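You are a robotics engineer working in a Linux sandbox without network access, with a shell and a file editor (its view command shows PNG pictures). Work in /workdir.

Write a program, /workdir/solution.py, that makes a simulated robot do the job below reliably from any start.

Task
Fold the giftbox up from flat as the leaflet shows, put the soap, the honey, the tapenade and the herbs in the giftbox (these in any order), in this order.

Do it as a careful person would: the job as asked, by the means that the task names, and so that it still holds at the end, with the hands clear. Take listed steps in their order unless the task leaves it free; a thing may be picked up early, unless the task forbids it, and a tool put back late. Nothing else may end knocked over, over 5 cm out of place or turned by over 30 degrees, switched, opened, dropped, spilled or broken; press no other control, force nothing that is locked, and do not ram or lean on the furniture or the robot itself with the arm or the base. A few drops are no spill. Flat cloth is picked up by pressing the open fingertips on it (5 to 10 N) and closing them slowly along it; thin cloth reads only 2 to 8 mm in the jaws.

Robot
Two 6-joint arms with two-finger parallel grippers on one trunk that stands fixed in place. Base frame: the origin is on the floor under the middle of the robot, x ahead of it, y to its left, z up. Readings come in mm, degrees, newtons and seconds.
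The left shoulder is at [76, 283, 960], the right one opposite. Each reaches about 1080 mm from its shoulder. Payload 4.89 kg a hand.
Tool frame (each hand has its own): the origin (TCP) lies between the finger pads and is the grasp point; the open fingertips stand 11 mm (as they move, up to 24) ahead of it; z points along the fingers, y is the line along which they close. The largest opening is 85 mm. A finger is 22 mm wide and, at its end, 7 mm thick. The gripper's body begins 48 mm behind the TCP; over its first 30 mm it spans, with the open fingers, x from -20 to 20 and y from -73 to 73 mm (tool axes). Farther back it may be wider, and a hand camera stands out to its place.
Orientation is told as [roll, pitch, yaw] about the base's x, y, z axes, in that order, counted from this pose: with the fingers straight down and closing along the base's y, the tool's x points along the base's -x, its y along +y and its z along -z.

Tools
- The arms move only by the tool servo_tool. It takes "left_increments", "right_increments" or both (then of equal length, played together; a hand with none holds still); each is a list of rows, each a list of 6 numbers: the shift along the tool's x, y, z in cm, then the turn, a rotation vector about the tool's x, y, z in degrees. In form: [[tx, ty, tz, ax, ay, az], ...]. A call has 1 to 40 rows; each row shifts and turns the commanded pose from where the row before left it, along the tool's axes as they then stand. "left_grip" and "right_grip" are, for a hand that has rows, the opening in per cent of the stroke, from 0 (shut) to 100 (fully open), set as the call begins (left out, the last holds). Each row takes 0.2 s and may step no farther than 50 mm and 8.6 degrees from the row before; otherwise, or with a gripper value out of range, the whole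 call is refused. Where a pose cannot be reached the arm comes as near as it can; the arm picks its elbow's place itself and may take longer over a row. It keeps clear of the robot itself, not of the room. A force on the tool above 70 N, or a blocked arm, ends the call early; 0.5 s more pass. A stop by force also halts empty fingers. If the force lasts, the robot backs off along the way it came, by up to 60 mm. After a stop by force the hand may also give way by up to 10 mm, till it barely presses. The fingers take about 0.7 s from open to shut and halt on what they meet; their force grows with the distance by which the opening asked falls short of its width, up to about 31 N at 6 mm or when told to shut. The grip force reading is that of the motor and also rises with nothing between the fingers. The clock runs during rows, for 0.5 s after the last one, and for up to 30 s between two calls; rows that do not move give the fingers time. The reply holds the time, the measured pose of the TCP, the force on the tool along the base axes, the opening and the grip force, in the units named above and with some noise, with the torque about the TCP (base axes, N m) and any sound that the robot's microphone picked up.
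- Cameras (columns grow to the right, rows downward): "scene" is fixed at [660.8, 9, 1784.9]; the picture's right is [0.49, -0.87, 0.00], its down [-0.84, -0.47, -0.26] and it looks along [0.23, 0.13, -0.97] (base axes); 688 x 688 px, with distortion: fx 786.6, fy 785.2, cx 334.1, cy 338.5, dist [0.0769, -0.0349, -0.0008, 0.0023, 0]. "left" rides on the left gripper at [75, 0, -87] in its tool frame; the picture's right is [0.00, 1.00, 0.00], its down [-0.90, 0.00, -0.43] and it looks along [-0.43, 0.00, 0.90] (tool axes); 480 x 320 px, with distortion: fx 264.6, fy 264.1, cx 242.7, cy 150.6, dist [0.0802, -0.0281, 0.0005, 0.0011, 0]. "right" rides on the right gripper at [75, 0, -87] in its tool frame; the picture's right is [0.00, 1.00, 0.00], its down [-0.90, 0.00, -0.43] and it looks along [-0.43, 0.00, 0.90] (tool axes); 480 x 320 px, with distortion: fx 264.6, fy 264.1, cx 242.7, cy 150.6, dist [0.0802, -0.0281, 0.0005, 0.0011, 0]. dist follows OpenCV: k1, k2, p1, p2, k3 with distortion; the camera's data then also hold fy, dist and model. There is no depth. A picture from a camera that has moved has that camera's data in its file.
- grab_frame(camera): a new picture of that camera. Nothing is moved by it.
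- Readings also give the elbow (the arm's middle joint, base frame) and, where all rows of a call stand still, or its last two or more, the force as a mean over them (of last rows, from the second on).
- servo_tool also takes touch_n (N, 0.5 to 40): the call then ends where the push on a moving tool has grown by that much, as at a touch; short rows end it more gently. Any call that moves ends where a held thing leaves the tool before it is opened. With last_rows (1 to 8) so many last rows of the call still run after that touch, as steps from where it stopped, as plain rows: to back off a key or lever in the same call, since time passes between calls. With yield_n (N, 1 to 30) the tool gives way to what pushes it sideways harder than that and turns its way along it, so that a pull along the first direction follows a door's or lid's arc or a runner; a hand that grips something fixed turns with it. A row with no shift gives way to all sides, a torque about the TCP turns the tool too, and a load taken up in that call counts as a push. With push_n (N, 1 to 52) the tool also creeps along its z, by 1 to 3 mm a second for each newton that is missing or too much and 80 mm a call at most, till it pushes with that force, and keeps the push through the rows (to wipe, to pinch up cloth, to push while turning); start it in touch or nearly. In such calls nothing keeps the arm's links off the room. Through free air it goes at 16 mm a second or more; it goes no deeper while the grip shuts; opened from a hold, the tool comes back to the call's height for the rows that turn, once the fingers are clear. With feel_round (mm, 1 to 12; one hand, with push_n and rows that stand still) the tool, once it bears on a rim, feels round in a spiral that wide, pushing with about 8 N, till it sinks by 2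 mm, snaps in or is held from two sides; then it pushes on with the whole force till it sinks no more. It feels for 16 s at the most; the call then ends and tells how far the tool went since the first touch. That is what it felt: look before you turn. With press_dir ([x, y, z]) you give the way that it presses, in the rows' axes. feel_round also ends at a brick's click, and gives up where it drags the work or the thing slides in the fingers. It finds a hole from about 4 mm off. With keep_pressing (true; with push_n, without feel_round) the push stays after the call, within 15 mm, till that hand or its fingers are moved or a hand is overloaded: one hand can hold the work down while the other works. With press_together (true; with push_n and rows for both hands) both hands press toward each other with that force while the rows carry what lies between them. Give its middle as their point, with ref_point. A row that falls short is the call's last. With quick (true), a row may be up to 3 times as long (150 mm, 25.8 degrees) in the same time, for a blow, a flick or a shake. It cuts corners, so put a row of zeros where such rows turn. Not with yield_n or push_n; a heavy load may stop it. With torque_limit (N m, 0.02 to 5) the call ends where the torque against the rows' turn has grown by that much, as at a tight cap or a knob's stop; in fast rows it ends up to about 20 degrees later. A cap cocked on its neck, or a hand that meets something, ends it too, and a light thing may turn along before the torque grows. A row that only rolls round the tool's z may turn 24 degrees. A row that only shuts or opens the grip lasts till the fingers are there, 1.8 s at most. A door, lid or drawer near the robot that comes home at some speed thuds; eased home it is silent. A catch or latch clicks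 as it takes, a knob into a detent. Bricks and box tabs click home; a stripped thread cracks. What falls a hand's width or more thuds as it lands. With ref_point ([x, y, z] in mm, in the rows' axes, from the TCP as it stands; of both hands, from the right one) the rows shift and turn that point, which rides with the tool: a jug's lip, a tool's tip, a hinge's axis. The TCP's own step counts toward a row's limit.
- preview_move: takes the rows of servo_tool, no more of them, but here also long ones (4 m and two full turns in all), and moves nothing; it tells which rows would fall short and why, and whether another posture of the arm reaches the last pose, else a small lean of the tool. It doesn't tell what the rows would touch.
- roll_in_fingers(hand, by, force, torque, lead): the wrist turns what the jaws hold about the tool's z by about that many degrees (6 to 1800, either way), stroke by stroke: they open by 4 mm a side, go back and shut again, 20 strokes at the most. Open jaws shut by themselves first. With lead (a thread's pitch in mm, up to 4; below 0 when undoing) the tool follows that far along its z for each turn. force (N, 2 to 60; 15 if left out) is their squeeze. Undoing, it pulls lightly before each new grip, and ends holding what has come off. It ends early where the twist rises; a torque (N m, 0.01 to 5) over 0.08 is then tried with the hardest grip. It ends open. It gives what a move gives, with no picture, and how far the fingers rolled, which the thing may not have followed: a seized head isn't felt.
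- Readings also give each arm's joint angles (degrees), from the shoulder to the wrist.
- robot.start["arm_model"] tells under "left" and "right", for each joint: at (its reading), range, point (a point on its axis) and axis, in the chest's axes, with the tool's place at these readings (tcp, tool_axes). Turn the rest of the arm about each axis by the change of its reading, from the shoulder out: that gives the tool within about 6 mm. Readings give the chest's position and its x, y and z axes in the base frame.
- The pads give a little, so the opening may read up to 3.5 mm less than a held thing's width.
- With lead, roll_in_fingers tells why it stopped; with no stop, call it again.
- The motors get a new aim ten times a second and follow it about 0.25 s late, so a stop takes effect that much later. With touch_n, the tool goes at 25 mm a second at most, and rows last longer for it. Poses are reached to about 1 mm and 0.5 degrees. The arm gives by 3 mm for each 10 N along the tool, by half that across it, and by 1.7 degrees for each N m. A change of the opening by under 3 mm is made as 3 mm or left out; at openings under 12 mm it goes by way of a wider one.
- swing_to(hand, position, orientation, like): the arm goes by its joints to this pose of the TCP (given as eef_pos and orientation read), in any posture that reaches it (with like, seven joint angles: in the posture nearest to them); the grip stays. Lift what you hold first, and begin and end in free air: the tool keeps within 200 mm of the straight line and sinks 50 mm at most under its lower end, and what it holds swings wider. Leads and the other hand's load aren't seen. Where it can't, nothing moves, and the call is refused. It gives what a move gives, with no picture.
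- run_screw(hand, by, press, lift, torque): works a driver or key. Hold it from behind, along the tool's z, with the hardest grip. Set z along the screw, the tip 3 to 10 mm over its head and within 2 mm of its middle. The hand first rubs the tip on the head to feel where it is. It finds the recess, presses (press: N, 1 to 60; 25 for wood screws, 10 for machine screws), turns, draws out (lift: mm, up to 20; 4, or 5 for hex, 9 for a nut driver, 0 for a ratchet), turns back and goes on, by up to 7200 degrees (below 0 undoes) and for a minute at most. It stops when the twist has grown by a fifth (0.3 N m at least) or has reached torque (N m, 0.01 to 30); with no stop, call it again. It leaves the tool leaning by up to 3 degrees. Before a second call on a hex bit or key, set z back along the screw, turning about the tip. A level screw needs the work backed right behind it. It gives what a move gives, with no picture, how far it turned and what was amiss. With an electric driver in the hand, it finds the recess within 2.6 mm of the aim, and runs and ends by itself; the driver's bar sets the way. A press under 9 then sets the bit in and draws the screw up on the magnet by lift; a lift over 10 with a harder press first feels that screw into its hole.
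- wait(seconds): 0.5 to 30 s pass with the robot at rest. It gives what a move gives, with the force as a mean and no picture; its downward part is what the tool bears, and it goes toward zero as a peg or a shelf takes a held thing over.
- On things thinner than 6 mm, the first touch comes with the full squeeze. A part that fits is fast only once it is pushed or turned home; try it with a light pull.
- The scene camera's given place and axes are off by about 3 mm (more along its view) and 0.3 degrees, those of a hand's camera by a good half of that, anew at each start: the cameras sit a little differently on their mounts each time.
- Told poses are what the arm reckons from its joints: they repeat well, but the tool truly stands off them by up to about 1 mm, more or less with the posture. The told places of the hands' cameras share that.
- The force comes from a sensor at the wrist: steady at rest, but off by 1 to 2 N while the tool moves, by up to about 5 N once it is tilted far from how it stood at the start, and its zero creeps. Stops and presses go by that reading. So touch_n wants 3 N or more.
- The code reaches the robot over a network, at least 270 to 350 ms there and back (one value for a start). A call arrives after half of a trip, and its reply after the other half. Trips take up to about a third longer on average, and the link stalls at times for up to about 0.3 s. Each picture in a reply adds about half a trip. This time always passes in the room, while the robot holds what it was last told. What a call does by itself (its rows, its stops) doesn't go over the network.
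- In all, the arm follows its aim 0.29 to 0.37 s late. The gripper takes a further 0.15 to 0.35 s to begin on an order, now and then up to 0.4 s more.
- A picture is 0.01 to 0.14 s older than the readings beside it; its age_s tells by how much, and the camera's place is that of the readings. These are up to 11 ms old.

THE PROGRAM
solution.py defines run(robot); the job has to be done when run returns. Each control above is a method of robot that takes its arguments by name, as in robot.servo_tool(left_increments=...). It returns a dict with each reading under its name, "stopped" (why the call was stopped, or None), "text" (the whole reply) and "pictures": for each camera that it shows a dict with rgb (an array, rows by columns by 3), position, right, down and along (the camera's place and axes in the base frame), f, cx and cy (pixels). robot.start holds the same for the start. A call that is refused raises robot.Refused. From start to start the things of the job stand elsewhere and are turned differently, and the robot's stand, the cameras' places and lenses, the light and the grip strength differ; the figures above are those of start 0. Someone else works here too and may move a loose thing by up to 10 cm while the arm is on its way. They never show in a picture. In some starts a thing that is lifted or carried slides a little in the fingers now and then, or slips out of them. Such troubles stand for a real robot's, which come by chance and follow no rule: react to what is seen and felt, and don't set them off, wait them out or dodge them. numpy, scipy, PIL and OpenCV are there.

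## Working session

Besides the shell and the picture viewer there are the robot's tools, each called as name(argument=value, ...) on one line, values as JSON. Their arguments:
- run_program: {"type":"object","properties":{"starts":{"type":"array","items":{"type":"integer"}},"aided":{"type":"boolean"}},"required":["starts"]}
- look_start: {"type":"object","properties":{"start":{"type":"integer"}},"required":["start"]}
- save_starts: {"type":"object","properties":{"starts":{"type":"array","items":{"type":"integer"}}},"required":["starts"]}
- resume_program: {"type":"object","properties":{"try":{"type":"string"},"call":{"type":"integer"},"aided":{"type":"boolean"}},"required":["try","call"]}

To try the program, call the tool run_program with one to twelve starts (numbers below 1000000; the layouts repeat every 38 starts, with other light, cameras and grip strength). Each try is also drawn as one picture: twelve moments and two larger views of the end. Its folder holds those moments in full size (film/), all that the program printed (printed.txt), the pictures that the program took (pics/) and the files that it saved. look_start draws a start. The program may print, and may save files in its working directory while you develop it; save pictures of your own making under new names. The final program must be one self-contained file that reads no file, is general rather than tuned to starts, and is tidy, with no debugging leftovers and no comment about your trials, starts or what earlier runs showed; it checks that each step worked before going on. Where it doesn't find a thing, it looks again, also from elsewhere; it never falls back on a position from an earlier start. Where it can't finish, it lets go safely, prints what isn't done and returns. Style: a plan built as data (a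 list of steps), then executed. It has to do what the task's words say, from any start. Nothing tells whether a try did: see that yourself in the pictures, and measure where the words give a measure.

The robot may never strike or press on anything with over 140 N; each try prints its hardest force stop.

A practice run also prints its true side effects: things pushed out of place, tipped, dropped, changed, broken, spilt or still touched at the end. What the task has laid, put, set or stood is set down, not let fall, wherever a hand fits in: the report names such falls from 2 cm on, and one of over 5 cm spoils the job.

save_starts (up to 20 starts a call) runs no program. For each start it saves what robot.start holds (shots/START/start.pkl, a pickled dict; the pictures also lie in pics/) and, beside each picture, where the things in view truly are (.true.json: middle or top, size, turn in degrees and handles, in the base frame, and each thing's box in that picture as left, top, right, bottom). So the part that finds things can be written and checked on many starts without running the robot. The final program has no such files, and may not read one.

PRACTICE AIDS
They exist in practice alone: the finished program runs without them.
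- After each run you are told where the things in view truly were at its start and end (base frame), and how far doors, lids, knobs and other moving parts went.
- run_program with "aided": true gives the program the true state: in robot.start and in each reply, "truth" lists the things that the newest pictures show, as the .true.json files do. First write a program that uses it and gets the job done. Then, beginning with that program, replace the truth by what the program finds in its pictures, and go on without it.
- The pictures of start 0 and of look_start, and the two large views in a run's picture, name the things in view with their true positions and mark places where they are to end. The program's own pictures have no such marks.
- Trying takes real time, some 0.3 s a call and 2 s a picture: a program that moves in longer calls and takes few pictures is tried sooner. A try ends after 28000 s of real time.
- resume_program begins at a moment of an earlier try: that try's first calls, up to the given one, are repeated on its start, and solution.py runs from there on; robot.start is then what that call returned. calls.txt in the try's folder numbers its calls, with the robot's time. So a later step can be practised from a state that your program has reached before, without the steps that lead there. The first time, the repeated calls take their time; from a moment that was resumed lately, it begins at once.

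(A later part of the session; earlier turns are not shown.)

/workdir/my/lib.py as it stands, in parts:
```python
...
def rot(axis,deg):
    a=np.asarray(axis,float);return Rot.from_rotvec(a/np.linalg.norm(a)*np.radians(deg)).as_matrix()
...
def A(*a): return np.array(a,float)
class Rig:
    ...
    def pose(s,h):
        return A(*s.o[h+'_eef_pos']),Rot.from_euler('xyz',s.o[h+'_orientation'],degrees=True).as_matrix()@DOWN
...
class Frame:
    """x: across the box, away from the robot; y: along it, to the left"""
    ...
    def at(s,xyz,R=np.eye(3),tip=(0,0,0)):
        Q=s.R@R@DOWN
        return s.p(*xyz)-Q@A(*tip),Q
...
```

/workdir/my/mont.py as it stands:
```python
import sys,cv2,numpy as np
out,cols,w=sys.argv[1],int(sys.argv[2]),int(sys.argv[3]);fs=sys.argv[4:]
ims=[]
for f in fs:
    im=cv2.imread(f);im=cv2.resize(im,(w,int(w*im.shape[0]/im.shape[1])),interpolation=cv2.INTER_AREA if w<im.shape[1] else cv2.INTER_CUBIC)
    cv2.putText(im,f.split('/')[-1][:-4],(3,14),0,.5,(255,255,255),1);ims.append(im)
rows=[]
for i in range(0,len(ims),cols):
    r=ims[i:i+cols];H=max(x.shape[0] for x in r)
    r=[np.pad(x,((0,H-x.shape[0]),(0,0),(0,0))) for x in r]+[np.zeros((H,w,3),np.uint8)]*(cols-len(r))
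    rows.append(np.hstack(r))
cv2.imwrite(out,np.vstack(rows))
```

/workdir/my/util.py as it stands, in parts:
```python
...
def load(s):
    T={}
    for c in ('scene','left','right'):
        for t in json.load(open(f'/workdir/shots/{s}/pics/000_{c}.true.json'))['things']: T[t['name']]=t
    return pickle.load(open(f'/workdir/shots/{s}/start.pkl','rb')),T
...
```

run_program(starts=[3,4,19], aided=true)

```text
start 3: the program ran to its end; ended at 62 s after 33 calls; force stops 0; side effects: gift is still touched; picture: runs/009_start3/film.png
truly, at the start (base frame, mm): giftbox middle [812.0, 113.0, 766.0], turned -90.0 degrees; soap middle [995.0, 256.0, 786.0], turned -75.0 degrees; giftbox inside top [816.0, 113.0, 767.0], turned -90.0 degrees; honey middle [996.0, 366.0, 796.0], turned -90.0 degrees; tapenade middle [986.0, -92.0, 796.0], turned -91.0 degrees; herbs middle [988.0, 18.0, 798.0], turned -91.0 degrees; giftbox right front ear middle [730.0, -2.0, 766.0], turned to 0.0 degrees (shut 90.0, open 0.0); giftbox right inner wall middle [812.0, -49.0, 766.0], turned to 0.0 degrees (shut 90.0, open 0.0); giftbox right wall top middle [812.0, -25.0, 766.0], turned to 0.0 degrees (shut 90.0, open 0.0); giftbox right outer wall middle [812.0, 0.0, 766.0], turned to 0.0 degrees (shut 90.0, open 0.0); giftbox left front ear middle [731.0, 228.0, 766.0], turned to 0.0 degrees (shut 90.0, open 0.0); giftbox front wall middle [729.0, 113.0, 766.0], turned to 0.0 degrees (shut 90.0, open 0.0); giftbox right back ear middle [894.0, -2.0, 766.0], turned to 0.0 degrees (shut 90.0, open 0.0)
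truly, at the end (base frame, mm): giftbox middle [720.0, 115.0, 766.0], turned -92.0 degrees; soap middle [995.0, 256.0, 786.0], turned -75.0 degrees; giftbox inside top [724.0, 115.0, 767.0], turned -92.0 degrees; honey middle [996.0, 366.0, 796.0], turned -90.0 degrees; tapenade middle [986.0, -92.0, 796.0], turned -91.0 degrees; herbs middle [988.0, 18.0, 798.0], turned -91.0 degrees; giftbox front wall middle [659.0, 117.0, 788.0], turned to 90.3 degrees (shut 90.0, open 0.0); giftbox back wall middle [803.0, 112.0, 766.0], turned to 0.1 degrees (shut 90.0, open 0.0); giftbox left outer wall middle [723.0, 228.0, 766.0], turned to 0.0 degrees (shut 90.0, open 0.0); giftbox left back ear middle [805.0, 227.0, 766.0], turned to 0.1 degrees (shut 90.0, open 0.0); giftbox right front ear middle [642.0, 6.0, 787.0], turned to -30.9 degrees (shut 90.0, open 0.0); giftbox left wall top middle [724.0, 252.0, 766.0], turned to 0.0 degrees (shut 90.0, open 0.0); giftbox left front ear middle [649.0, 228.0, 787.0], turned to -30.9 degrees (shut 90.0, open 0.0); giftbox left inner wall middle [725.0, 276.0, 766.0], turned to -0.0 degrees (shut 90.0, open 0.0); giftbox right outer wall middle [716.0, 2.0, 766.0], turned to 0.0 degrees (shut 90.0, open 0.0); giftbox right back ear middle [798.0, -3.0, 766.0], turned to 0.0 degrees (shut 90.0, open 0.0)
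truly, parts that move: giftbox right front ear turns from 90 (shut) to 0 (open) degrees: 0 at the start, -43.3 to 0 on the way, -30.9 at the end; giftbox right inner wall turns from 90 (shut) to 0 (open) degrees: 0 at the start, 0 to 0 on the way, 0 at the end; giftbox right wall top turns from 90 (shut) to 0 (open) degrees: 0 at the start, 0 to 0 on the way, -0 at the end; giftbox right outer wall turns from 90 (shut) to 0 (open) degrees: 0 at the start, 0 to 0 on the way, 0 at the end; giftbox left front ear turns from 90 (shut) to 0 (open) degrees: 0 at the start, -43.3 to 0.1 on the way, -30.9 at the end; giftbox front wall turns from 90 (shut) to 0 (open) degrees: 0 at the start, 0 to 154.2 on the way, 90.3 at the end; giftbox right back ear turns from 90 (shut) to 0 (open) degrees: 0 at the start, 0 to 0 on the way, 0 at the end; giftbox back wall turns from 90 (shut) to 0 (open) degrees: 0 at the start, 0 to 0.1 on the way, 0.1 at the end
9] e[-0.3 -0.2  0. ] F[-0.1 -0.5  1.4] w0.0 (rF[ 0.6 -0.3  1.2]) stopped in row 6 (left hand): touch
[12] t=25  l: p[738.8 143.2 787.4] e[-0.2 -0.1  6.5] F[-3.7 -0.9 15.4] w0.0 (rF[ 0.5 -0.2  1.2]) 
[13] t=27  r: p[595.4 112.  757.7] e[-6.2 -6.1 -0.9] F[0.  0.  0.3] w0.0 (lF[-3.6 -0.8 15.3]) 
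[14] t=30 110 r: p[641.7 110.6 813.7] e[-7.  -5.8 -0.2] F[-1.8  0.1  2. ] w0.0 (lF[ 0.6 -1.7 15.8]) 
   est 99.053063278637
   BOX [720.0, 115.0, 766.0] -92.0 0  BW=0.1 FW=94.3 LBE=0.1 LFE=0.1 LIW=-0 LOW=0 LWT=0 RBE=0 RFE=0 ROW=0
[16] t=33  r: p[604.7 112.3 796. ] e[-6.2 -5.4 -0.7] F[1.  0.1 0.7] w0.0 (lF[ 0.8 -1.7 15.4]) 
   BOX [720.0, 115.0, 766.0] -92.0 0  BW=0.1 FW=49.5 LBE=0.1 LFE=0.1 LIW=-0 LOW=0 LWT=0 RBE=0 RFE=0 ROW=0
[18] t=38 150 r: p[660.1 109.9 801.4] e[-6.8 -5.9  0.9] F[-0.5  0.2  3.3] w0.0 (lF[ 1.  -1.7 15.6]) 
   est 139.85767328593195
   BOX [720.0, 115.0, 766.0] -92.0 0  BW=0.1 FW=136.9 LBE=0.1 LFE=-0 LIW=-0 LOW=0 LWT=0 RFE=-0 ROW=0 RWT=-0
[20] t=40  r: p[611.8 111.6 803.1] e[-6.8 -5.9 -1.2] F[0.8 0.4 1. ] w0.0 (lF[ 0.9 -1.7 15.7]) 
   BOX [720.0, 115.0, 766.0] -92.0 0  BW=0.1 FW=74 LBE=0.1 LFE=-0 LIW=-0 LOW=0 LWT=0 RBE=0 RFE=-0 ROW=0
[22] t=44 165 r: p[661.8 110.6 798.8] e[-7.8 -5.1  3.2] F[-4.  -1.1  8.2] w0.0 (lF[ 1.4 -1.7 15.3]) 
   est 146.7160713113139
   BOX [720.0, 115.0, 766.0] -92.0 0  BW=0.1 FW=143.9 LBE=0.1 LFE=-13 LIW=-0 LOW=0 LWT=0 RFE=-13 ROW=0 RWT=-0
[24] t=47  r: p[614.4 111.2 805.7] e[-6.4 -6.2 -0.8] F[ 0.3 -0.1  0.7] w0.0 (lF[ 0.5 -1.7 15.7]) 
   BOX [720.0, 115.0, 766.0] -92.0 0  BW=0.1 FW=81.2 LBE=0.1 LFE=-0.5 LIW=-0 LOW=0 LWT=0 RBE=0 RFE=-0.5 ROW=0
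[26] t=52 175 r: p[662.7 110.1 797.6] e[-8.2 -5.5  5.6] F[-6.8 -2.6 13.5] w0.0 (lF[ 1.8 -1.6 15.2]) 
   est 152.03484514502998
   BOX [720.0, 115.0, 766.0] -92.0 0  BW=0.1 FW=148.3 LBE=0.1 LFE=-24.4 LIW=-0 LOW=0 LWT=0 RFE=-24.4 ROW=0 RWT=-0
[28] t=54  r: p[615.9 111.3 806.6] e[-6.3 -6.  -1.1] F[ 0.6 -0.2  0.8] w0.0 (lF[ 0.4 -1.6 15.7]) 
   BOX [720.0, 115.0, 766.0] -92.0 0  BW=0.1 FW=85.7 LBE=0.1 LFE=-9.6 LIW=-0 LOW=0 LWT=0 RBE=0 RFE=-9.6 ROW=0
[30] t=58 185 r: p[663.4 109.8 796. ] e[-8.3 -5.8  7.9] F[-7.7 -3.6 17.2] w0.0 (lF[ 1.9 -1.3 14.9]) 
   est 158.21907847371477
   BOX [720.0, 115.0, 766.0] -92.0 0  BW=0.1 FW=154.2 LBE=0.1 LFE=-43.3 LIW=-0 LOW=0 LWT=0 RFE=-43.3 ROW=0 RWT=-0
[32] t=62  r: p[617.6 111.3 808.3] e[-6.1 -6.  -0.6] F[0.3 0.5 1. ] w0.0 (lF[ 1.  -1.4 15.7]) 
   BOX [720.0, 115.0, 766.0] -92.0 0  BW=0.1 FW=90.3 LBE=0.1 LFE=-30.9 LIW=-0 LOW=0 LWT=0 RBE=0 RFE=-30.9 ROW=0

start 4: the program ran to its end; ended at 58 s after 33 calls; force stops 0; side effects: none; picture: runs/009_start4/film.png
truly, at the start (base frame, mm): giftbox middle [783.0, 53.0, 766.0], turned -81.0 degrees; soap middle [993.0, 158.0, 786.0], turned -76.0 degrees; giftbox inside top [787.0, 54.0, 767.0], turned -81.0 degrees; honey middle [995.0, 268.0, 796.0], turned -91.0 degrees; tapenade middle [982.0, -191.0, 796.0], turned -97.0 degrees; herbs middle [995.0, -82.0, 798.0], turned -97.0 degrees; giftbox left front ear middle [684.0, 154.0, 766.0], turned to 0.0 degrees (shut 90.0, open 0.0); giftbox left inner wall middle [757.0, 212.0, 766.0], turned to 0.0 degrees (shut 90.0, open 0.0); giftbox left wall top middle [761.0, 189.0, 766.0], turned to 0.0 degrees (shut 90.0, open 0.0); giftbox front wall middle [701.0, 40.0, 766.0], turned to 0.0 degrees (shut 90.0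, open 0.0); giftbox left outer wall middle [765.0, 165.0, 766.0], turned to 0.0 degrees (shut 90.0, open 0.0); giftbox right front ear middle [721.0, -73.0, 766.0], turned to 0.0 degrees (shut 90.0, open 0.0); giftbox left back ear middle [845.0, 180.0, 766.0], turned to 0.0 degrees (shut 90.0, open 0.0); giftbox right inner wall middle [809.0, -106.0, 766.0], turned to 0.0 degrees (shut 90.0, open 0.0); giftbox right wall top middle [805.0, -82.0, 766.0], turned to 0.0 degrees (shut 90.0, open 0.0); giftbox right outer wall middle [801.0, -58.0, 766.0], turned to 0.0 degrees (shut 90.0, open 0.0)
truly, at the end (base frame, mm): giftbox middle [727.0, 37.0, 766.0], turned -89.0 degrees; soap middle [993.0, 158.0, 786.0], turned -76.0 degrees; honey middle [995.0, 268.0, 796.0], turned -91.0 degrees; tapenade middle [982.0, -191.0, 796.0], turned -97.0 degrees; herbs middle [995.0, -82.0, 798.0], turned -97.0 degrees; giftbox front wall middle [644.0, 36.0, 766.0], turned to 0.0 degrees (shut 90.0, open 0.0); giftbox right outer wall middle [729.0, -76.0, 766.0], turned to 0.0 degrees (shut 90.0, open 0.0); giftbox right front ear middle [647.0, -79.0, 766.0], turned to 0.0 degrees (shut 90.0, open 0.0); giftbox right wall top middle [729.0, -100.0, 766.0], turned to -0.0 degrees (shut 90.0, open 0.0); giftbox back wall middle [810.0, 38.0, 766.0], turned to 0.2 degrees (shut 90.0, open 0.0); giftbox left outer wall middle [725.0, 150.0, 766.0], turned to 0.0 degrees (shut 90.0, open 0.0); giftbox right inner wall middle [730.0, -124.0, 766.0], turned to -0.0 degrees (shut 90.0, open 0.0); giftbox left front ear middle [644.0, 151.0, 766.0], turned to 0.1 degrees (shut 90.0, open 0.0); giftbox right back ear middle [811.0, -76.0, 766.0], turned to -0.0 degrees (shut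 90.0, open 0.0); giftbox left wall top middle [725.0, 174.0, 766.0], turned to -0.0 degrees (shut 90.0, open 0.0); giftbox left back ear middle [807.0, 153.0, 766.0], turned to 0.1 degrees (shut 90.0, open 0.0)
truly, parts that move: giftbox left front ear turns from 90 (shut) to 0 (open) degrees: 0 at the start, 0 to 0.1 on the way, 0.1 at the end; giftbox left inner wall turns from 90 (shut) to 0 (open) degrees: 0 at the start, 0 to 0 on the way, -0 at the end; giftbox left wall top turns from 90 (shut) to 0 (open) degrees: 0 at the start, 0 to 0 on the way, -0 at the end; giftbox front wall turns from 90 (shut) to 0 (open) degrees: 0 at the start, 0 to 0 on the way, 0 at the end; giftbox left outer wall turns from 90 (shut) to 0 (open) degrees: 0 at the start, 0 to 0 on the way, 0 at the end; giftbox right front ear turns from 90 (shut) to 0 (open) degrees: 0 at the start, 0 to 0 on the way, 0 at the end; giftbox left back ear turns from 90 (shut) to 0 (open) degrees: 0 at the start, 0 to 0.1 on the way, 0.1 at the end; giftbox right inner wall turns from 90 (shut) to 0 (open) degrees: 0 at the start, 0 to 0 on the way, -0 at the end
22.1] w0.0 
[11] t=21  l: p[582.9 196.1 912.9] e[-150.6  113.7  129. ] F[ 0.4 -0.5  0.5] w0.0 (rF[-1.6 -8.2 21.8]) 
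[12] t=23  l: p[583.3 199.7 907.6] e[-150.2  117.3  130.7] F[ 0.5 -0.7  0.3] w0.0 (rF[-1.3 -7.5 22. ]) 
[13] t=24  r: p[672.4  60.2 790.9] e[74.9 10.2 32.3] F[-10.   10.7  33.6] w0.0 (lF[ 0.5 -0.7  0.5]) 
[14] t=28 110 r: p[701.5  -7.8 802.2] e[ 56.8 -58.6 -11.7] F[-0.1 -0.1 -0.1] w0.0 (lF[ 0.5 -0.5  0.4]) 
   est 168.16521331065854
   BOX [723.0, 38.0, 766.0] -89.0 0  BW=0.2 FW=0 LFE=0.1 LOW=0 LWT=0 RBE=-0 RFE=0 RIW=-0 ROW=0 RWT=-0
[16] t=30  r: p[682.6  29.6 802.9] e[ 75.8 -20.5   6.2] F[ 0.   0.  -0.3] w0.0 (lF[ 0.1 -0.7  0.3]) 
   BOX [723.0, 38.0, 766.0] -89.0 0  BW=0.2 FW=0 LFE=0.1 LOW=0 LWT=0 RBE=-0 RFE=0 RIW=-0 ROW=0 RWT=-0
[18] t=34 150 r: p[708.1 -14.5 791. ] e[ 45.2 -65.6  -9.5] F[-5.1  2.2 15.1] w0.0 (lF[ 0.3 -0.6  0.4]) 
   est 179.04470836927337
   BOX [725.0, 38.0, 766.0] -89.0 0  BW=0.2 FW=0 LFE=0.1 LOW=0 LWT=0 RBE=-0 RFE=0 RIW=-0 ROW=0 RWT=-0
[20] t=37  r: p[687.2  19.9 806.5] e[ 72.7 -30.4   2.2] F[ 0.8 -0.7 -0.4] w0.0 (lF[ 0.3 -0.4  0.4]) 
   BOX [724.0, 38.0, 766.0] -89.0 0  BW=0.2 FW=0 LFE=0.1 LOW=0 LWT=0 RBE=-0 RFE=0 RIW=-0 ROW=0 RWT=-0
[22] t=41 165 r: p[707.9 -14.1 791.1] e[ 42.3 -65.3  -4.5] F[-9.7  1.7 26.5] w0.0 (lF[ 0.6 -0.4  0.3]) 
   est 178.97380278492383
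   BOX [726.0, 37.0, 766.0] -89.0 0  BW=0.2 FW=0 LFE=0.1 LOW=0 LWT=-0 RBE=-0 RFE=0 RIW=-0 ROW=0 RWT=-0
[24] t=44  r: p[688.   17.5 807.6] e[ 71.2 -32.8   1.1] F[ 0.6 -0.5 -0.4] w0.0 (lF[ 0.4 -0.4  0.7]) 
   BOX [725.0, 37.0, 766.0] -89.0 0  BW=0.2 FW=0 LFE=0.1 LOW=0 LWT=-0 RBE=-0 RFE=0 RIW=-0 ROW=0 RWT=-0
[26] t=48 175 r: p[708.5 -14.3 790.8] e[ 41.6 -65.5  -1.2] F[-11.1  -1.   32.9] w0.0 (lF[ 0.3 -0.3  0.2]) 
   est 179.2753699976846
   BOX [727.0, 37.0, 766.0] -89.0 0  BW=0.2 FW=0 LFE=0.1 LOW=0 LWT=-0 RBE=-0 RFE=0 RIW=-0 ROW=0 RWT=-0
[28] t=51  r: p[688.6  16.  807.9] e[ 70.4 -34.3   0.2] F[ 0.2 -0.7  0. ] w0.0 (lF[0.3 0.2 0.5]) 
   BOX [727.0, 37.0, 766.0] -89.0 0  BW=0.2 FW=0 LFE=0.1 LOW=0 LWT=-0 RBE=-0 RFE=0 RIW=-0 ROW=0 RWT=-0
[30] t=55 185 r: p[708.  -14.2 790.6] e[ 40.3 -65.4   2.5] F[-12.2  -5.2  41.5] w0.0 (lF[ 0.9 -0.2  0.2]) 
   est 179.4754684366479
   BOX [728.0, 37.0, 766.0] -89.0 0  BW=0.2 FW=0 LFE=0.1 LOW=0 LWT=-0 RBE=-0 RFE=0 RIW=-0 ROW=0 RWT=-0
[32] t=58  r: p[690.   13.9 808. ] e[ 70.3 -36.5  -0.9] F[ 0.3 -0.7 -0.1] w0.0 (lF[0.9 0.  0.1]) 
   BOX [727.0, 37.0, 766.0] -89.0 0  BW=0.2 FW=0 LFE=0.1 LOW=0 LWT=-0 RBE=-0 RFE=0 RIW=-0 ROW=0 RWT=-0

start 19: the program ran to its end; ended at 56 s after 33 calls; force stops 0; side effects: gift is still touched; picture: runs/009_start19/film.png
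truly, at the start (base frame, mm): giftbox middle [731.0, 15.0, 766.0], turned -98.0 degrees; soap middle [915.0, 248.0, 786.0], turned 103.0 degrees; giftbox inside top [735.0, 14.0, 767.0], turned -98.0 degrees; honey middle [911.0, 138.0, 796.0], turned 88.0 degrees; tapenade middle [936.0, -142.0, 796.0], turned -91.0 degrees; herbs middle [938.0, -32.0, 798.0], turned -91.0 degrees; giftbox right front ear middle [634.0, -88.0, 766.0], turned to 0.0 degrees (shut 90.0, open 0.0); giftbox right inner wall middle [708.0, -145.0, 766.0], turned to 0.0 degrees (shut 90.0, open 0.0); giftbox right wall top middle [712.0, -121.0, 766.0], turned to 0.0 degrees (shut 90.0, open 0.0); giftbox right outer wall middle [715.0, -97.0, 766.0], turned to 0.0 degrees (shut 90.0, open 0.0); giftbox left front ear middle [666.0, 140.0, 766.0], turned to 0.0 degrees (shut 90.0, open 0.0); giftbox right back ear middle [796.0, -111.0, 766.0], turned to 0.0 degrees (shut 90.0, open 0.0); giftbox front wall middle [649.0, 26.0, 766.0], turned to 0.0 degrees (shut 90.0, open 0.0); giftbox left inner wall middle [754.0, 174.0, 766.0], turned to 0.0 degrees (shut 90.0, open 0.0); giftbox left wall top middle [750.0, 151.0, 766.0], turned to 0.0 degrees (shut 90.0, open 0.0); giftbox left outer wall middle [747.0, 126.0, 766.0], turned to 0.0 degrees (shut 90.0, open 0.0)
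truly, at the end (base frame, mm): giftbox middle [669.0, 18.0, 766.0], turned -93.0 degrees; soap middle [915.0, 248.0, 786.0], turned 103.0 degrees; giftbox inside top [673.0, 17.0, 767.0], turned -93.0 degrees; honey middle [911.0, 138.0, 796.0], turned 88.0 degrees; tapenade middle [936.0, -142.0, 796.0], turned -91.0 degrees; herbs middle [938.0, -32.0, 798.0], turned -91.0 degrees; giftbox front wall middle [610.0, 20.0, 788.0], turned to 94.0 degrees (shut 90.0, open 0.0); giftbox back wall middle [752.0, 14.0, 766.0], turned to 0.1 degrees (shut 90.0, open 0.0); giftbox left outer wall middle [674.0, 130.0, 766.0], turned to 0.0 degrees (shut 90.0, open 0.0); giftbox left back ear middle [756.0, 129.0, 766.0], turned to 0.0 degrees (shut 90.0, open 0.0); giftbox left wall top middle [675.0, 155.0, 766.0], turned to 0.0 degrees (shut 90.0, open 0.0); giftbox left front ear middle [598.0, 130.0, 788.0], turned to -37.9 degrees (shut 90.0, open 0.0); giftbox right front ear middle [589.0, -88.0, 788.0], turned to -37.9 degrees (shut 90.0, open 0.0); giftbox left inner wall middle [676.0, 179.0, 766.0], turned to 0.0 degrees (shut 90.0, open 0.0); giftbox right outer wall middle [664.0, -95.0, 766.0], turned to 0.0 degrees (shut 90.0, open 0.0); giftbox right back ear middle [746.0, -101.0, 766.0], turned to 0.1 degrees (shut 90.0, open 0.0)
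truly, parts that move: giftbox right front ear turns from 90 (shut) to 0 (open) degrees: 0 at the start, -73.6 to 0 on the way, -37.9 at the end; giftbox right inner wall turns from 90 (shut) to 0 (open) degrees: 0 at the start, 0 to 0 on the way, 0 at the end; giftbox right wall top turns from 90 (shut) to 0 (open) degrees: 0 at the start, 0 to 0 on the way, -0 at the end; giftbox right outer wall turns from 90 (shut) to 0 (open) degrees: 0 at the start, 0 to 0 on the way, 0 at the end; giftbox left front ear turns from 90 (shut) to 0 (open) degrees: 0 at the start, -73.6 to 0.1 on the way, -37.9 at the end; giftbox right back ear turns from 90 (shut) to 0 (open) degrees: 0 at the start, 0 to 0.1 on the way, 0.1 at the end; giftbox front wall turns from 90 (shut) to 0 (open) degrees: 0 at the start, 0 to 162.2 on the way, 94 at the end; giftbox left inner wall turns from 90 (shut) to 0 (open) degrees: 0 at the start, 0 to 0 on the way, 0 at the end
1 787.3] e[0.3 0.1 0. ] F[ 1.8 -0.5 -0.3] w0.0 (rF[ 0.   0.  -0.2]) stopped in row 6 (left hand): touch
[12] t=22  l: p[689.6  47.1 786.6] e[0.1 0.1 6.3] F[-1.8 -0.2 13.8] w0.0 (rF[ 0.   0.  -0.3]) 
[13] t=23  r: p[552.   23.5 758.8] e[ 0.3 -0.6  0.2] F[-0.7  0.  -0.8] w0.0 (lF[-1.7 -0.4 13.5]) 
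[14] t=26 110 r: p[599.5  21.5 814.6] e[ 0.8 -0.1  0.7] F[-3.3  0.2 -0.6] w0.0 (lF[-1.2 -0.7 13.9]) 
   est 110.81063079602139
   BOX [669.0, 18.0, 766.0] -93.0 0  BW=0.1 FW=107.8 LBE=0 LFE=0.1 LIW=0 LOW=0 LWT=0 RBE=0.1 RFE=0 ROW=0
[16] t=29  r: p[561.6  23.3 797.3] e[ 0.6 -0.3  0.6] F[ 0.6 -0.8  0. ] w0.0 (lF[-0.6 -0.8 13.4]) 
   BOX [669.0, 18.0, 766.0] -93.0 0  BW=0.1 FW=56.8 LBE=0 LFE=0.1 LIW=0 LOW=0 LWT=0 RBE=0.1 RFE=0 ROW=0
[18] t=33 150 r: p[616.3  20.6 802.6] e[-0.7 -0.1  2.1] F[-5.1 -1.5  3.2] w0.0 (lF[ 0.8 -0.4 13.1]) 
   est 144.64457393997245
   BOX [669.0, 18.0, 766.0] -93.0 0  BW=0.1 FW=143.3 LBE=0 LFE=-11.8 LIW=0 LOW=0 LWT=0 RFE=-11.8 ROW=0 RWT=-0
[20] t=35  r: p[569.3  22.5 804.5] e[ 0.6 -0.7  0.2] F[-0.1 -0.2 -0.6] w0.0 (lF[ 0.9 -0.7 13.7]) 
   BOX [669.0, 18.0, 766.0] -93.0 0  BW=0.1 FW=77.1 LBE=0 LFE=-0.4 LIW=0 LOW=0 LWT=0 RBE=0.1 RFE=-0.4 ROW=0
[22] t=39 165 r: p[618.1  20.4 800.5] e[-1.5 -0.1  4.9] F[-6.9 -3.   9.1] w0.0 (lF[ 1.5 -0.4 13. ]) 
   est 151.64042733768946
   BOX [669.0, 18.0, 766.0] -93.0 0  BW=0.1 FW=149.5 LBE=0 LFE=-27.5 LIW=0 LOW=0 LWT=0 RFE=-27.5 ROW=0 RWT=-0
[24] t=42  r: p[571.2  22.9 806.6] e[ 0.3 -0.2  0.1] F[-0.3  0.4 -0.4] w0.0 (lF[ 1.1 -0.7 13.3]) 
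   BOX [669.0, 18.0, 766.0] -93.0 0  BW=0.1 FW=84.2 LBE=0 LFE=-10.4 LIW=0 LOW=0 LWT=0 RBE=0.1 RFE=-10.4 ROW=0
[26] t=46 175 r: p[619.2  20.5 797.7] e[-1.7  0.   5.7] F[-7.6 -1.8 12.5] w0.0 (lF[ 1.9 -0.6 13.1]) 
   est 159.46146074350284
   BOX [669.0, 18.0, 766.0] -93.0 0  BW=0.1 FW=157.1 LBE=0 LFE=-54 LIW=0 LOW=0 LWT=0 RFE=-54 ROW=0 RWT=-0
[28] t=49  r: p[572.8  23.1 807.6] e[ 0.5  0.1 -0.1] F[ 0.7 -0.7 -0.6] w0.0 (lF[ 1.2 -0.7 13.4]) 
   BOX [669.0, 18.0, 766.0] -93.0 0  BW=0.1 FW=89.9 LBE=0 LFE=-32.8 LIW=0 LOW=0 LWT=0 RBE=0.1 RFE=-32.8 ROW=0
[30] t=52 185 r: p[620.3  20.2 794.5] e[-1.5 -0.2  6.4] F[-7.5 -1.5 13. ] w0.0 (lF[ 2.  -0.4 12.5]) 
   est 168.29705722107056
   BOX [669.0, 18.0, 766.0] -93.0 0  BW=0.1 FW=162.2 LBE=0 LFE=-73.6 LIW=0 LOW=0 LWT=0 RFE=-73.6 ROW=0 RWT=-0
[32] t=55  r: p[574.   23.  809.6] e[0.2 0.1 0.7] F[ 0.1  0.2 -1. ] w0.0 (lF[ 1.2 -0.7 13.8]) 
   BOX [669.0, 18.0, 766.0] -93.0 0  BW=0.1 FW=94 LBE=0 LFE=-37.9 LIW=0 LOW=0 LWT=0 RBE=0.1 RFE=-37.9 ROW=0
```

```bash
cd /workdir; for d in $(ls -d runs/* | tail -3); do echo $d; grep -E 'BOX|est|^\[[0-9]+\.|t=[0-9]+ [0-9]' $d/printed.txt | sed 's/LIW.*//;s/w0.0.*//;s/ p\[[^]]*\]//' ; done
```

```text
runs/009_start19
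   BOX [731.0, 15.0, 766.0] -98.0 0  BW=-0 FW=0 LBE=0 LFE=0 LOW=0 LWT=0 RBE=0 RFE=0 ROW=0 RWT=0
   BOX [668.0, 18.0, 766.0] -93.0 0  BW=0.1 FW=0.1 LBE=0 LFE=0.1 LOW=0 LWT=0 RBE=0.1 RFE=0 ROW=0 RWT=-0
[662.   16.9 765. ] -1.5999999999999943
[14] t=26 110 r: e[ 0.8 -0.1  0.7] F[-3.3  0.2 -0.6] 
   est 110.81063079602139
   BOX [669.0, 18.0, 766.0] -93.0 0  BW=0.1 FW=107.8 LBE=0 LFE=0.1 
   BOX [669.0, 18.0, 766.0] -93.0 0  BW=0.1 FW=56.8 LBE=0 LFE=0.1 
[18] t=33 150 r: e[-0.7 -0.1  2.1] F[-5.1 -1.5  3.2] 
   est 144.64457393997245
   BOX [669.0, 18.0, 766.0] -93.0 0  BW=0.1 FW=143.3 LBE=0 LFE=-11.8 
   BOX [669.0, 18.0, 766.0] -93.0 0  BW=0.1 FW=77.1 LBE=0 LFE=-0.4 
[22] t=39 165 r: e[-1.5 -0.1  4.9] F[-6.9 -3.   9.1] 
   est 151.64042733768946
   BOX [669.0, 18.0, 766.0] -93.0 0  BW=0.1 FW=149.5 LBE=0 LFE=-27.5 
   BOX [669.0, 18.0, 766.0] -93.0 0  BW=0.1 FW=84.2 LBE=0 LFE=-10.4 
[26] t=46 175 r: e[-1.7  0.   5.7] F[-7.6 -1.8 12.5] 
   est 159.46146074350284
   BOX [669.0, 18.0, 766.0] -93.0 0  BW=0.1 FW=157.1 LBE=0 LFE=-54 
   BOX [669.0, 18.0, 766.0] -93.0 0  BW=0.1 FW=89.9 LBE=0 LFE=-32.8 
[30] t=52 185 r: e[-1.5 -0.2  6.4] F[-7.5 -1.5 13. ] 
   est 168.29705722107056
   BOX [669.0, 18.0, 766.0] -93.0 0  BW=0.1 FW=162.2 LBE=0 LFE=-73.6 
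   BOX [669.0, 18.0, 766.0] -93.0 0  BW=0.1 FW=94 LBE=0 LFE=-37.9 
runs/009_start3
   BOX [812.0, 113.0, 766.0] -90.0 0  BW=0 FW=0 LBE=0 LFE=0 LOW=0 LWT=0 RBE=0 RFE=0 ROW=0 RWT=0
   BOX [718.0, 114.0, 766.0] -92.0 0  BW=0 FW=0.1 LBE=0.1 LFE=0.1 LOW=0 LWT=0 RBE=0 RFE=0 ROW=0 RWT=0
[709.  115.2 765. ] -1.199999999999994
[14] t=30 110 r: e[-7.  -5.8 -0.2] F[-1.8  0.1  2. ] 
   est 99.053063278637
   BOX [720.0, 115.0, 766.0] -92.0 0  BW=0.1 FW=94.3 LBE=0.1 LFE=0.1 
   BOX [720.0, 115.0, 766.0] -92.0 0  BW=0.1 FW=49.5 LBE=0.1 LFE=0.1 
[18] t=38 150 r: e[-6.8 -5.9  0.9] F[-0.5  0.2  3.3] 
   est 139.85767328593195
   BOX [720.0, 115.0, 766.0] -92.0 0  BW=0.1 FW=136.9 LBE=0.1 LFE=-0 
   BOX [720.0, 115.0, 766.0] -92.0 0  BW=0.1 FW=74 LBE=0.1 LFE=-0 
[22] t=44 165 r: e[-7.8 -5.1  3.2] F[-4.  -1.1  8.2] 
   est 146.7160713113139
   BOX [720.0, 115.0, 766.0] -92.0 0  BW=0.1 FW=143.9 LBE=0.1 LFE=-13 
   BOX [720.0, 115.0, 766.0] -92.0 0  BW=0.1 FW=81.2 LBE=0.1 LFE=-0.5 
[26] t=52 175 r: e[-8.2 -5.5  5.6] F[-6.8 -2.6 13.5] 
   est 152.03484514502998
   BOX [720.0, 115.0, 766.0] -92.0 0  BW=0.1 FW=148.3 LBE=0.1 LFE=-24.4 
   BOX [720.0, 115.0, 766.0] -92.0 0  BW=0.1 FW=85.7 LBE=0.1 LFE=-9.6 
[30] t=58 185 r: e[-8.3 -5.8  7.9] F[-7.7 -3.6 17.2] 
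   est 158.21907847371477
   BOX [720.0, 115.0, 766.0] -92.0 0  BW=0.1 FW=154.2 LBE=0.1 LFE=-43.3 
   BOX [720.0, 115.0, 766.0] -92.0 0  BW=0.1 FW=90.3 LBE=0.1 LFE=-30.9 
runs/009_start4
   BOX [783.0, 53.0, 766.0] -81.0 0  BW=-0 FW=0 LBE=0 LFE=0 LOW=0 LWT=0 RBE=0 RFE=0 ROW=0 RWT=0
   BOX [714.0, 52.0, 766.0] -89.0 0  BW=0.3 FW=0 LBE=0.1 LFE=0.1 LOW=0 LWT=0 RBE=0 RFE=0 ROW=0 RWT=-0
[710.  54. 765.] -0.7999999999999936
[14] t=28 110 r: e[ 56.8 -58.6 -11.7] F[-0.1 -0.1 -0.1] 
   est 168.16521331065854
   BOX [723.0, 38.0, 766.0] -89.0 0  BW=0.2 FW=0 LFE=0.1 LOW=0 LWT=0 RBE=-0 RFE=0 RIW=-0 ROW=0 RWT=-0
   BOX [723.0, 38.0, 766.0] -89.0 0  BW=0.2 FW=0 LFE=0.1 LOW=0 LWT=0 RBE=-0 RFE=0 RIW=-0 ROW=0 RWT=-0
[18] t=34 150 r: e[ 45.2 -65.6  -9.5] F[-5.1  2.2 15.1] 
   est 179.04470836927337
   BOX [725.0, 38.0, 766.0] -89.0 0  BW=0.2 FW=0 LFE=0.1 LOW=0 LWT=0 RBE=-0 RFE=0 RIW=-0 ROW=0 RWT=-0
   BOX [724.0, 38.0, 766.0] -89.0 0  BW=0.2 FW=0 LFE=0.1 LOW=0 LWT=0 RBE=-0 RFE=0 RIW=-0 ROW=0 RWT=-0
[22] t=41 165 r: e[ 42.3 -65.3  -4.5] F[-9.7  1.7 26.5] 
   est 178.97380278492383
   BOX [726.0, 37.0, 766.0] -89.0 0  BW=0.2 FW=0 LFE=0.1 LOW=0 LWT=-0 RBE=-0 RFE=0 RIW=-0 ROW=0 RWT=-0
   BOX [725.0, 37.0, 766.0] -89.0 0  BW=0.2 FW=0 LFE=0.1 LOW=0 LWT=-0 RBE=-0 RFE=0 RIW=-0 ROW=0 RWT=-0
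[26] t=48 175 r: e[ 41.6 -65.5  -1.2] F[-11.1  -1.   32.9] 
   est 179.2753699976846
   BOX [727.0, 37.0, 766.0] -89.0 0  BW=0.2 FW=0 LFE=0.1 LOW=0 LWT=-0 RBE=-0 RFE=0 RIW=-0 ROW=0 RWT=-0
   BOX [727.0, 37.0, 766.0] -89.0 0  BW=0.2 FW=0 LFE=0.1 LOW=0 LWT=-0 RBE=-0 RFE=0 RIW=-0 ROW=0 RWT=-0
[30] t=55 185 r: e[ 40.3 -65.4   2.5] F[-12.2  -5.2  41.5] 
   est 179.4754684366479
   BOX [728.0, 37.0, 766.0] -89.0 0  BW=0.2 FW=0 LFE=0.1 LOW=0 LWT=-0 RBE=-0 RFE=0 RIW=-0 ROW=0 RWT=-0
   BOX [727.0, 37.0, 766.0] -89.0 0  BW=0.2 FW=0 LFE=0.1 LOW=0 LWT=-0 RBE=-0 RFE=0 RIW=-0 ROW=0 RWT=-0
```

```bash
cd /workdir; grep -E '^\[(8|9|10|11)\]' runs/009_start4/printed.txt runs/009_start3/printed.txt -h | cut -c1-200
cat > my/arm.py <<'E'
from lib import *
import pickle
from scipy.optimize import least_squares
M=pickle.load(open('/workdir/shots/0/start.pkl','rb'))['arm_model']
J=[0,1,3,4,5,6]
def fk(h,q):
    m=M[h];R=np.eye(3);t=np.zeros(3);pts=[]
    for j,a in zip(J,q):
        p=A(*m['point'][j]);pts.append(R@p+t+960*Z)
        r=rot(m['axis'][j],a-m['at'][j]);t=t+R@(p-r@p);R=R@r
    return R@A(*m['tcp'])+t+960*Z,R@np.array(m['tool_axes']).T,pts
def ik(h,pose,q0=None):
    q0=np.array([M[h]['at'][j] for j in J]) if q0 is None else q0
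    def f(q):
        p,R,_=fk(h,q);return np.r_[p-pose[0],200*Rot.from_matrix(R.T@pose[1]).as_rotvec()]
    r=least_squares(f,q0,bounds=np.array([M[h]['range'][j] for j in J]).T)
    return r.x,np.linalg.norm(r.fun)
def segs(h,pose):
    q,e=ik(h,pose);p,R,P=fk(h,q)
    return {'fore':(P[2],P[3]),'w1':(P[3],P[4]),'w2':(P[4],P[5]),'w3':(P[5],p-142*R[:,2]),'hand':(p-142*R[:,2],p-60*R[:,2]),'cam':(p+R@A(75,0,-87),)*2},q,e
def clear(L,Rr,n=4):
    a,qa,ea=segs('left',L);b,qb,eb=segs('right',Rr);out=[];t=np.linspace(0,1,25)[:,None]
    for i,(p,q) in a.items():
        for j,(r,s) in b.items():
            out.append((round(np.linalg.norm((p+t*(q-p))[:,None]-(r+t*(s-r))[None],axis=2).min()),i+'-'+j))
    return ' '.join('%s:%d'%(n_,d) for d,n_ in sorted(out)[:n])+' | qL%s qR%s err %.0f %.0f'%(qa.round().astype(int),qb.round().astype(int),ea,eb)
if __name__=='__main__':
    RL=rot(X,-40);RR=rot(Y,-35)@rot(Z,90)
    for o,yaw in (((718,114),-2),((668,18),-3),((714,52),1),((727,91),-3)):
        B=Frame(A(*o,765),yaw)
        print(clear(B.at((20,20,0),RL,(0,7,24)),B.at((-97,0,-22),RR,(0,-7,24))))
        print(clear(B.at((20,20,0),RL,(0,7,24)),B.at((-35,0,15),RR,(0,-7,24))))
    B=Frame(A(806,87,765),-6)
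    print(clear(B.at((40,20,0),RL,(0,7,24)),B.at((-39,0,23),tip=(-11,0,24))))
E
cd my; python3 arm.py; python3 mont.py v.jpg 4 400 $(ls ../runs/009_start4/film/* | sed -n '3,6p')
```

```text
[9] t=18  l: p[583.8 165.2 968.6] e[-149.7   82.8  120.7] F[ 0.3 -0.3  0. ] w0.0 r: p[667.1  52.9 831.4] e[97.6  3.4 20.8] F[ 0.2 -0.3  0.2] w0.0 
[10] t=19  l: p[583.  190.2 923.8] e[-150.5  107.8  127.9] F[ 0.3 -0.8  0. ] w0.0 r: p[667.   65.4 791.1] e[87.5 15.7 32.5] F[-2.1 -9.  22.1] w0.0 
[11] t=21  l: p[582.9 196.1 912.9] e[-150.6  113.7  129. ] F[ 0.4 -0.5  0.5] w0.0 (rF[-1.6 -8.2 21.8]) 
[9] t=19  l: p[738.5 143.1 848.3] e[-0.5 -0.2  0.4] F[-0.5 -0.3  0.6] w0.0 r: p[568.4 113.4 810. ] e[-5.2 -5.6 -0.6] F[0.8 0.5 0.9] w0.0 
[10] t=21  l: p[738.6 143.3 796.6] e[-0.4 -0.   0.7] F[ 0.1 -0.1  0.2] w0.0 r: p[578.1 113.  757.7] e[-5.5 -5.7 -0.9] F[0.6 0.  1.3] w0.0 
[11] t=23  l: p[738.7 143.1 787.9] e[-0.3 -0.2  0. ] F[-0.1 -0.5  1.4] w0.0 (rF[ 0.6 -0.3  1.2]) stopped in row 6 (left hand): touch
cam-hand:137 cam-w2:168 cam-w3:168 hand-hand:186 | qL[ -1  46  89 133  50  -4] qR[ 42  52  91 169 113 -52] err 0 0
cam-hand:93 hand-hand:129 cam-w2:131 cam-w3:131 | qL[ -1  46  89 133  50  -4] qR[ 38  52  83 163 112 -55] err 0 0
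cam-hand:137 cam-w2:168 cam-w3:168 hand-hand:186 | qL[  7  45  93 142  50   6] qR[ 38  44 110 182 112 -54] err 0 0
cam-hand:93 hand-hand:129 cam-w2:131 cam-w3:131 | qL[  7  45  93 142  50   6] qR[ 35  43 103 175 110 -58] err 0 0
cam-hand:137 cam-w2:168 cam-w3:168 hand-hand:186 | qL[  4  47  89 141  50   7] qR[ 37  48 102 179 110 -59] err 0 0
cam-hand:93 hand-hand:129 cam-w2:131 cam-w3:131 | qL[  4  47  89 141  50   7] qR[ 34  47  94 172 108 -62] err 0 0
cam-hand:137 cam-w2:168 cam-w3:168 hand-hand:186 | qL[  1  48  86 132  50  -3] qR[ 40  51  92 171 113 -52] err 0 0
cam-hand:93 hand-hand:129 cam-w2:131 cam-w3:131 | qL[  1  48  86 132  50  -3] qR[ 37  51  85 164 112 -56] err 0 0
cam-hand:89 hand-hand:119 cam-cam:132 cam-w2:132 | qL[  1  60  60 116  50  -6] qR[ 27  62  43 105  90  33] err 0 0
```

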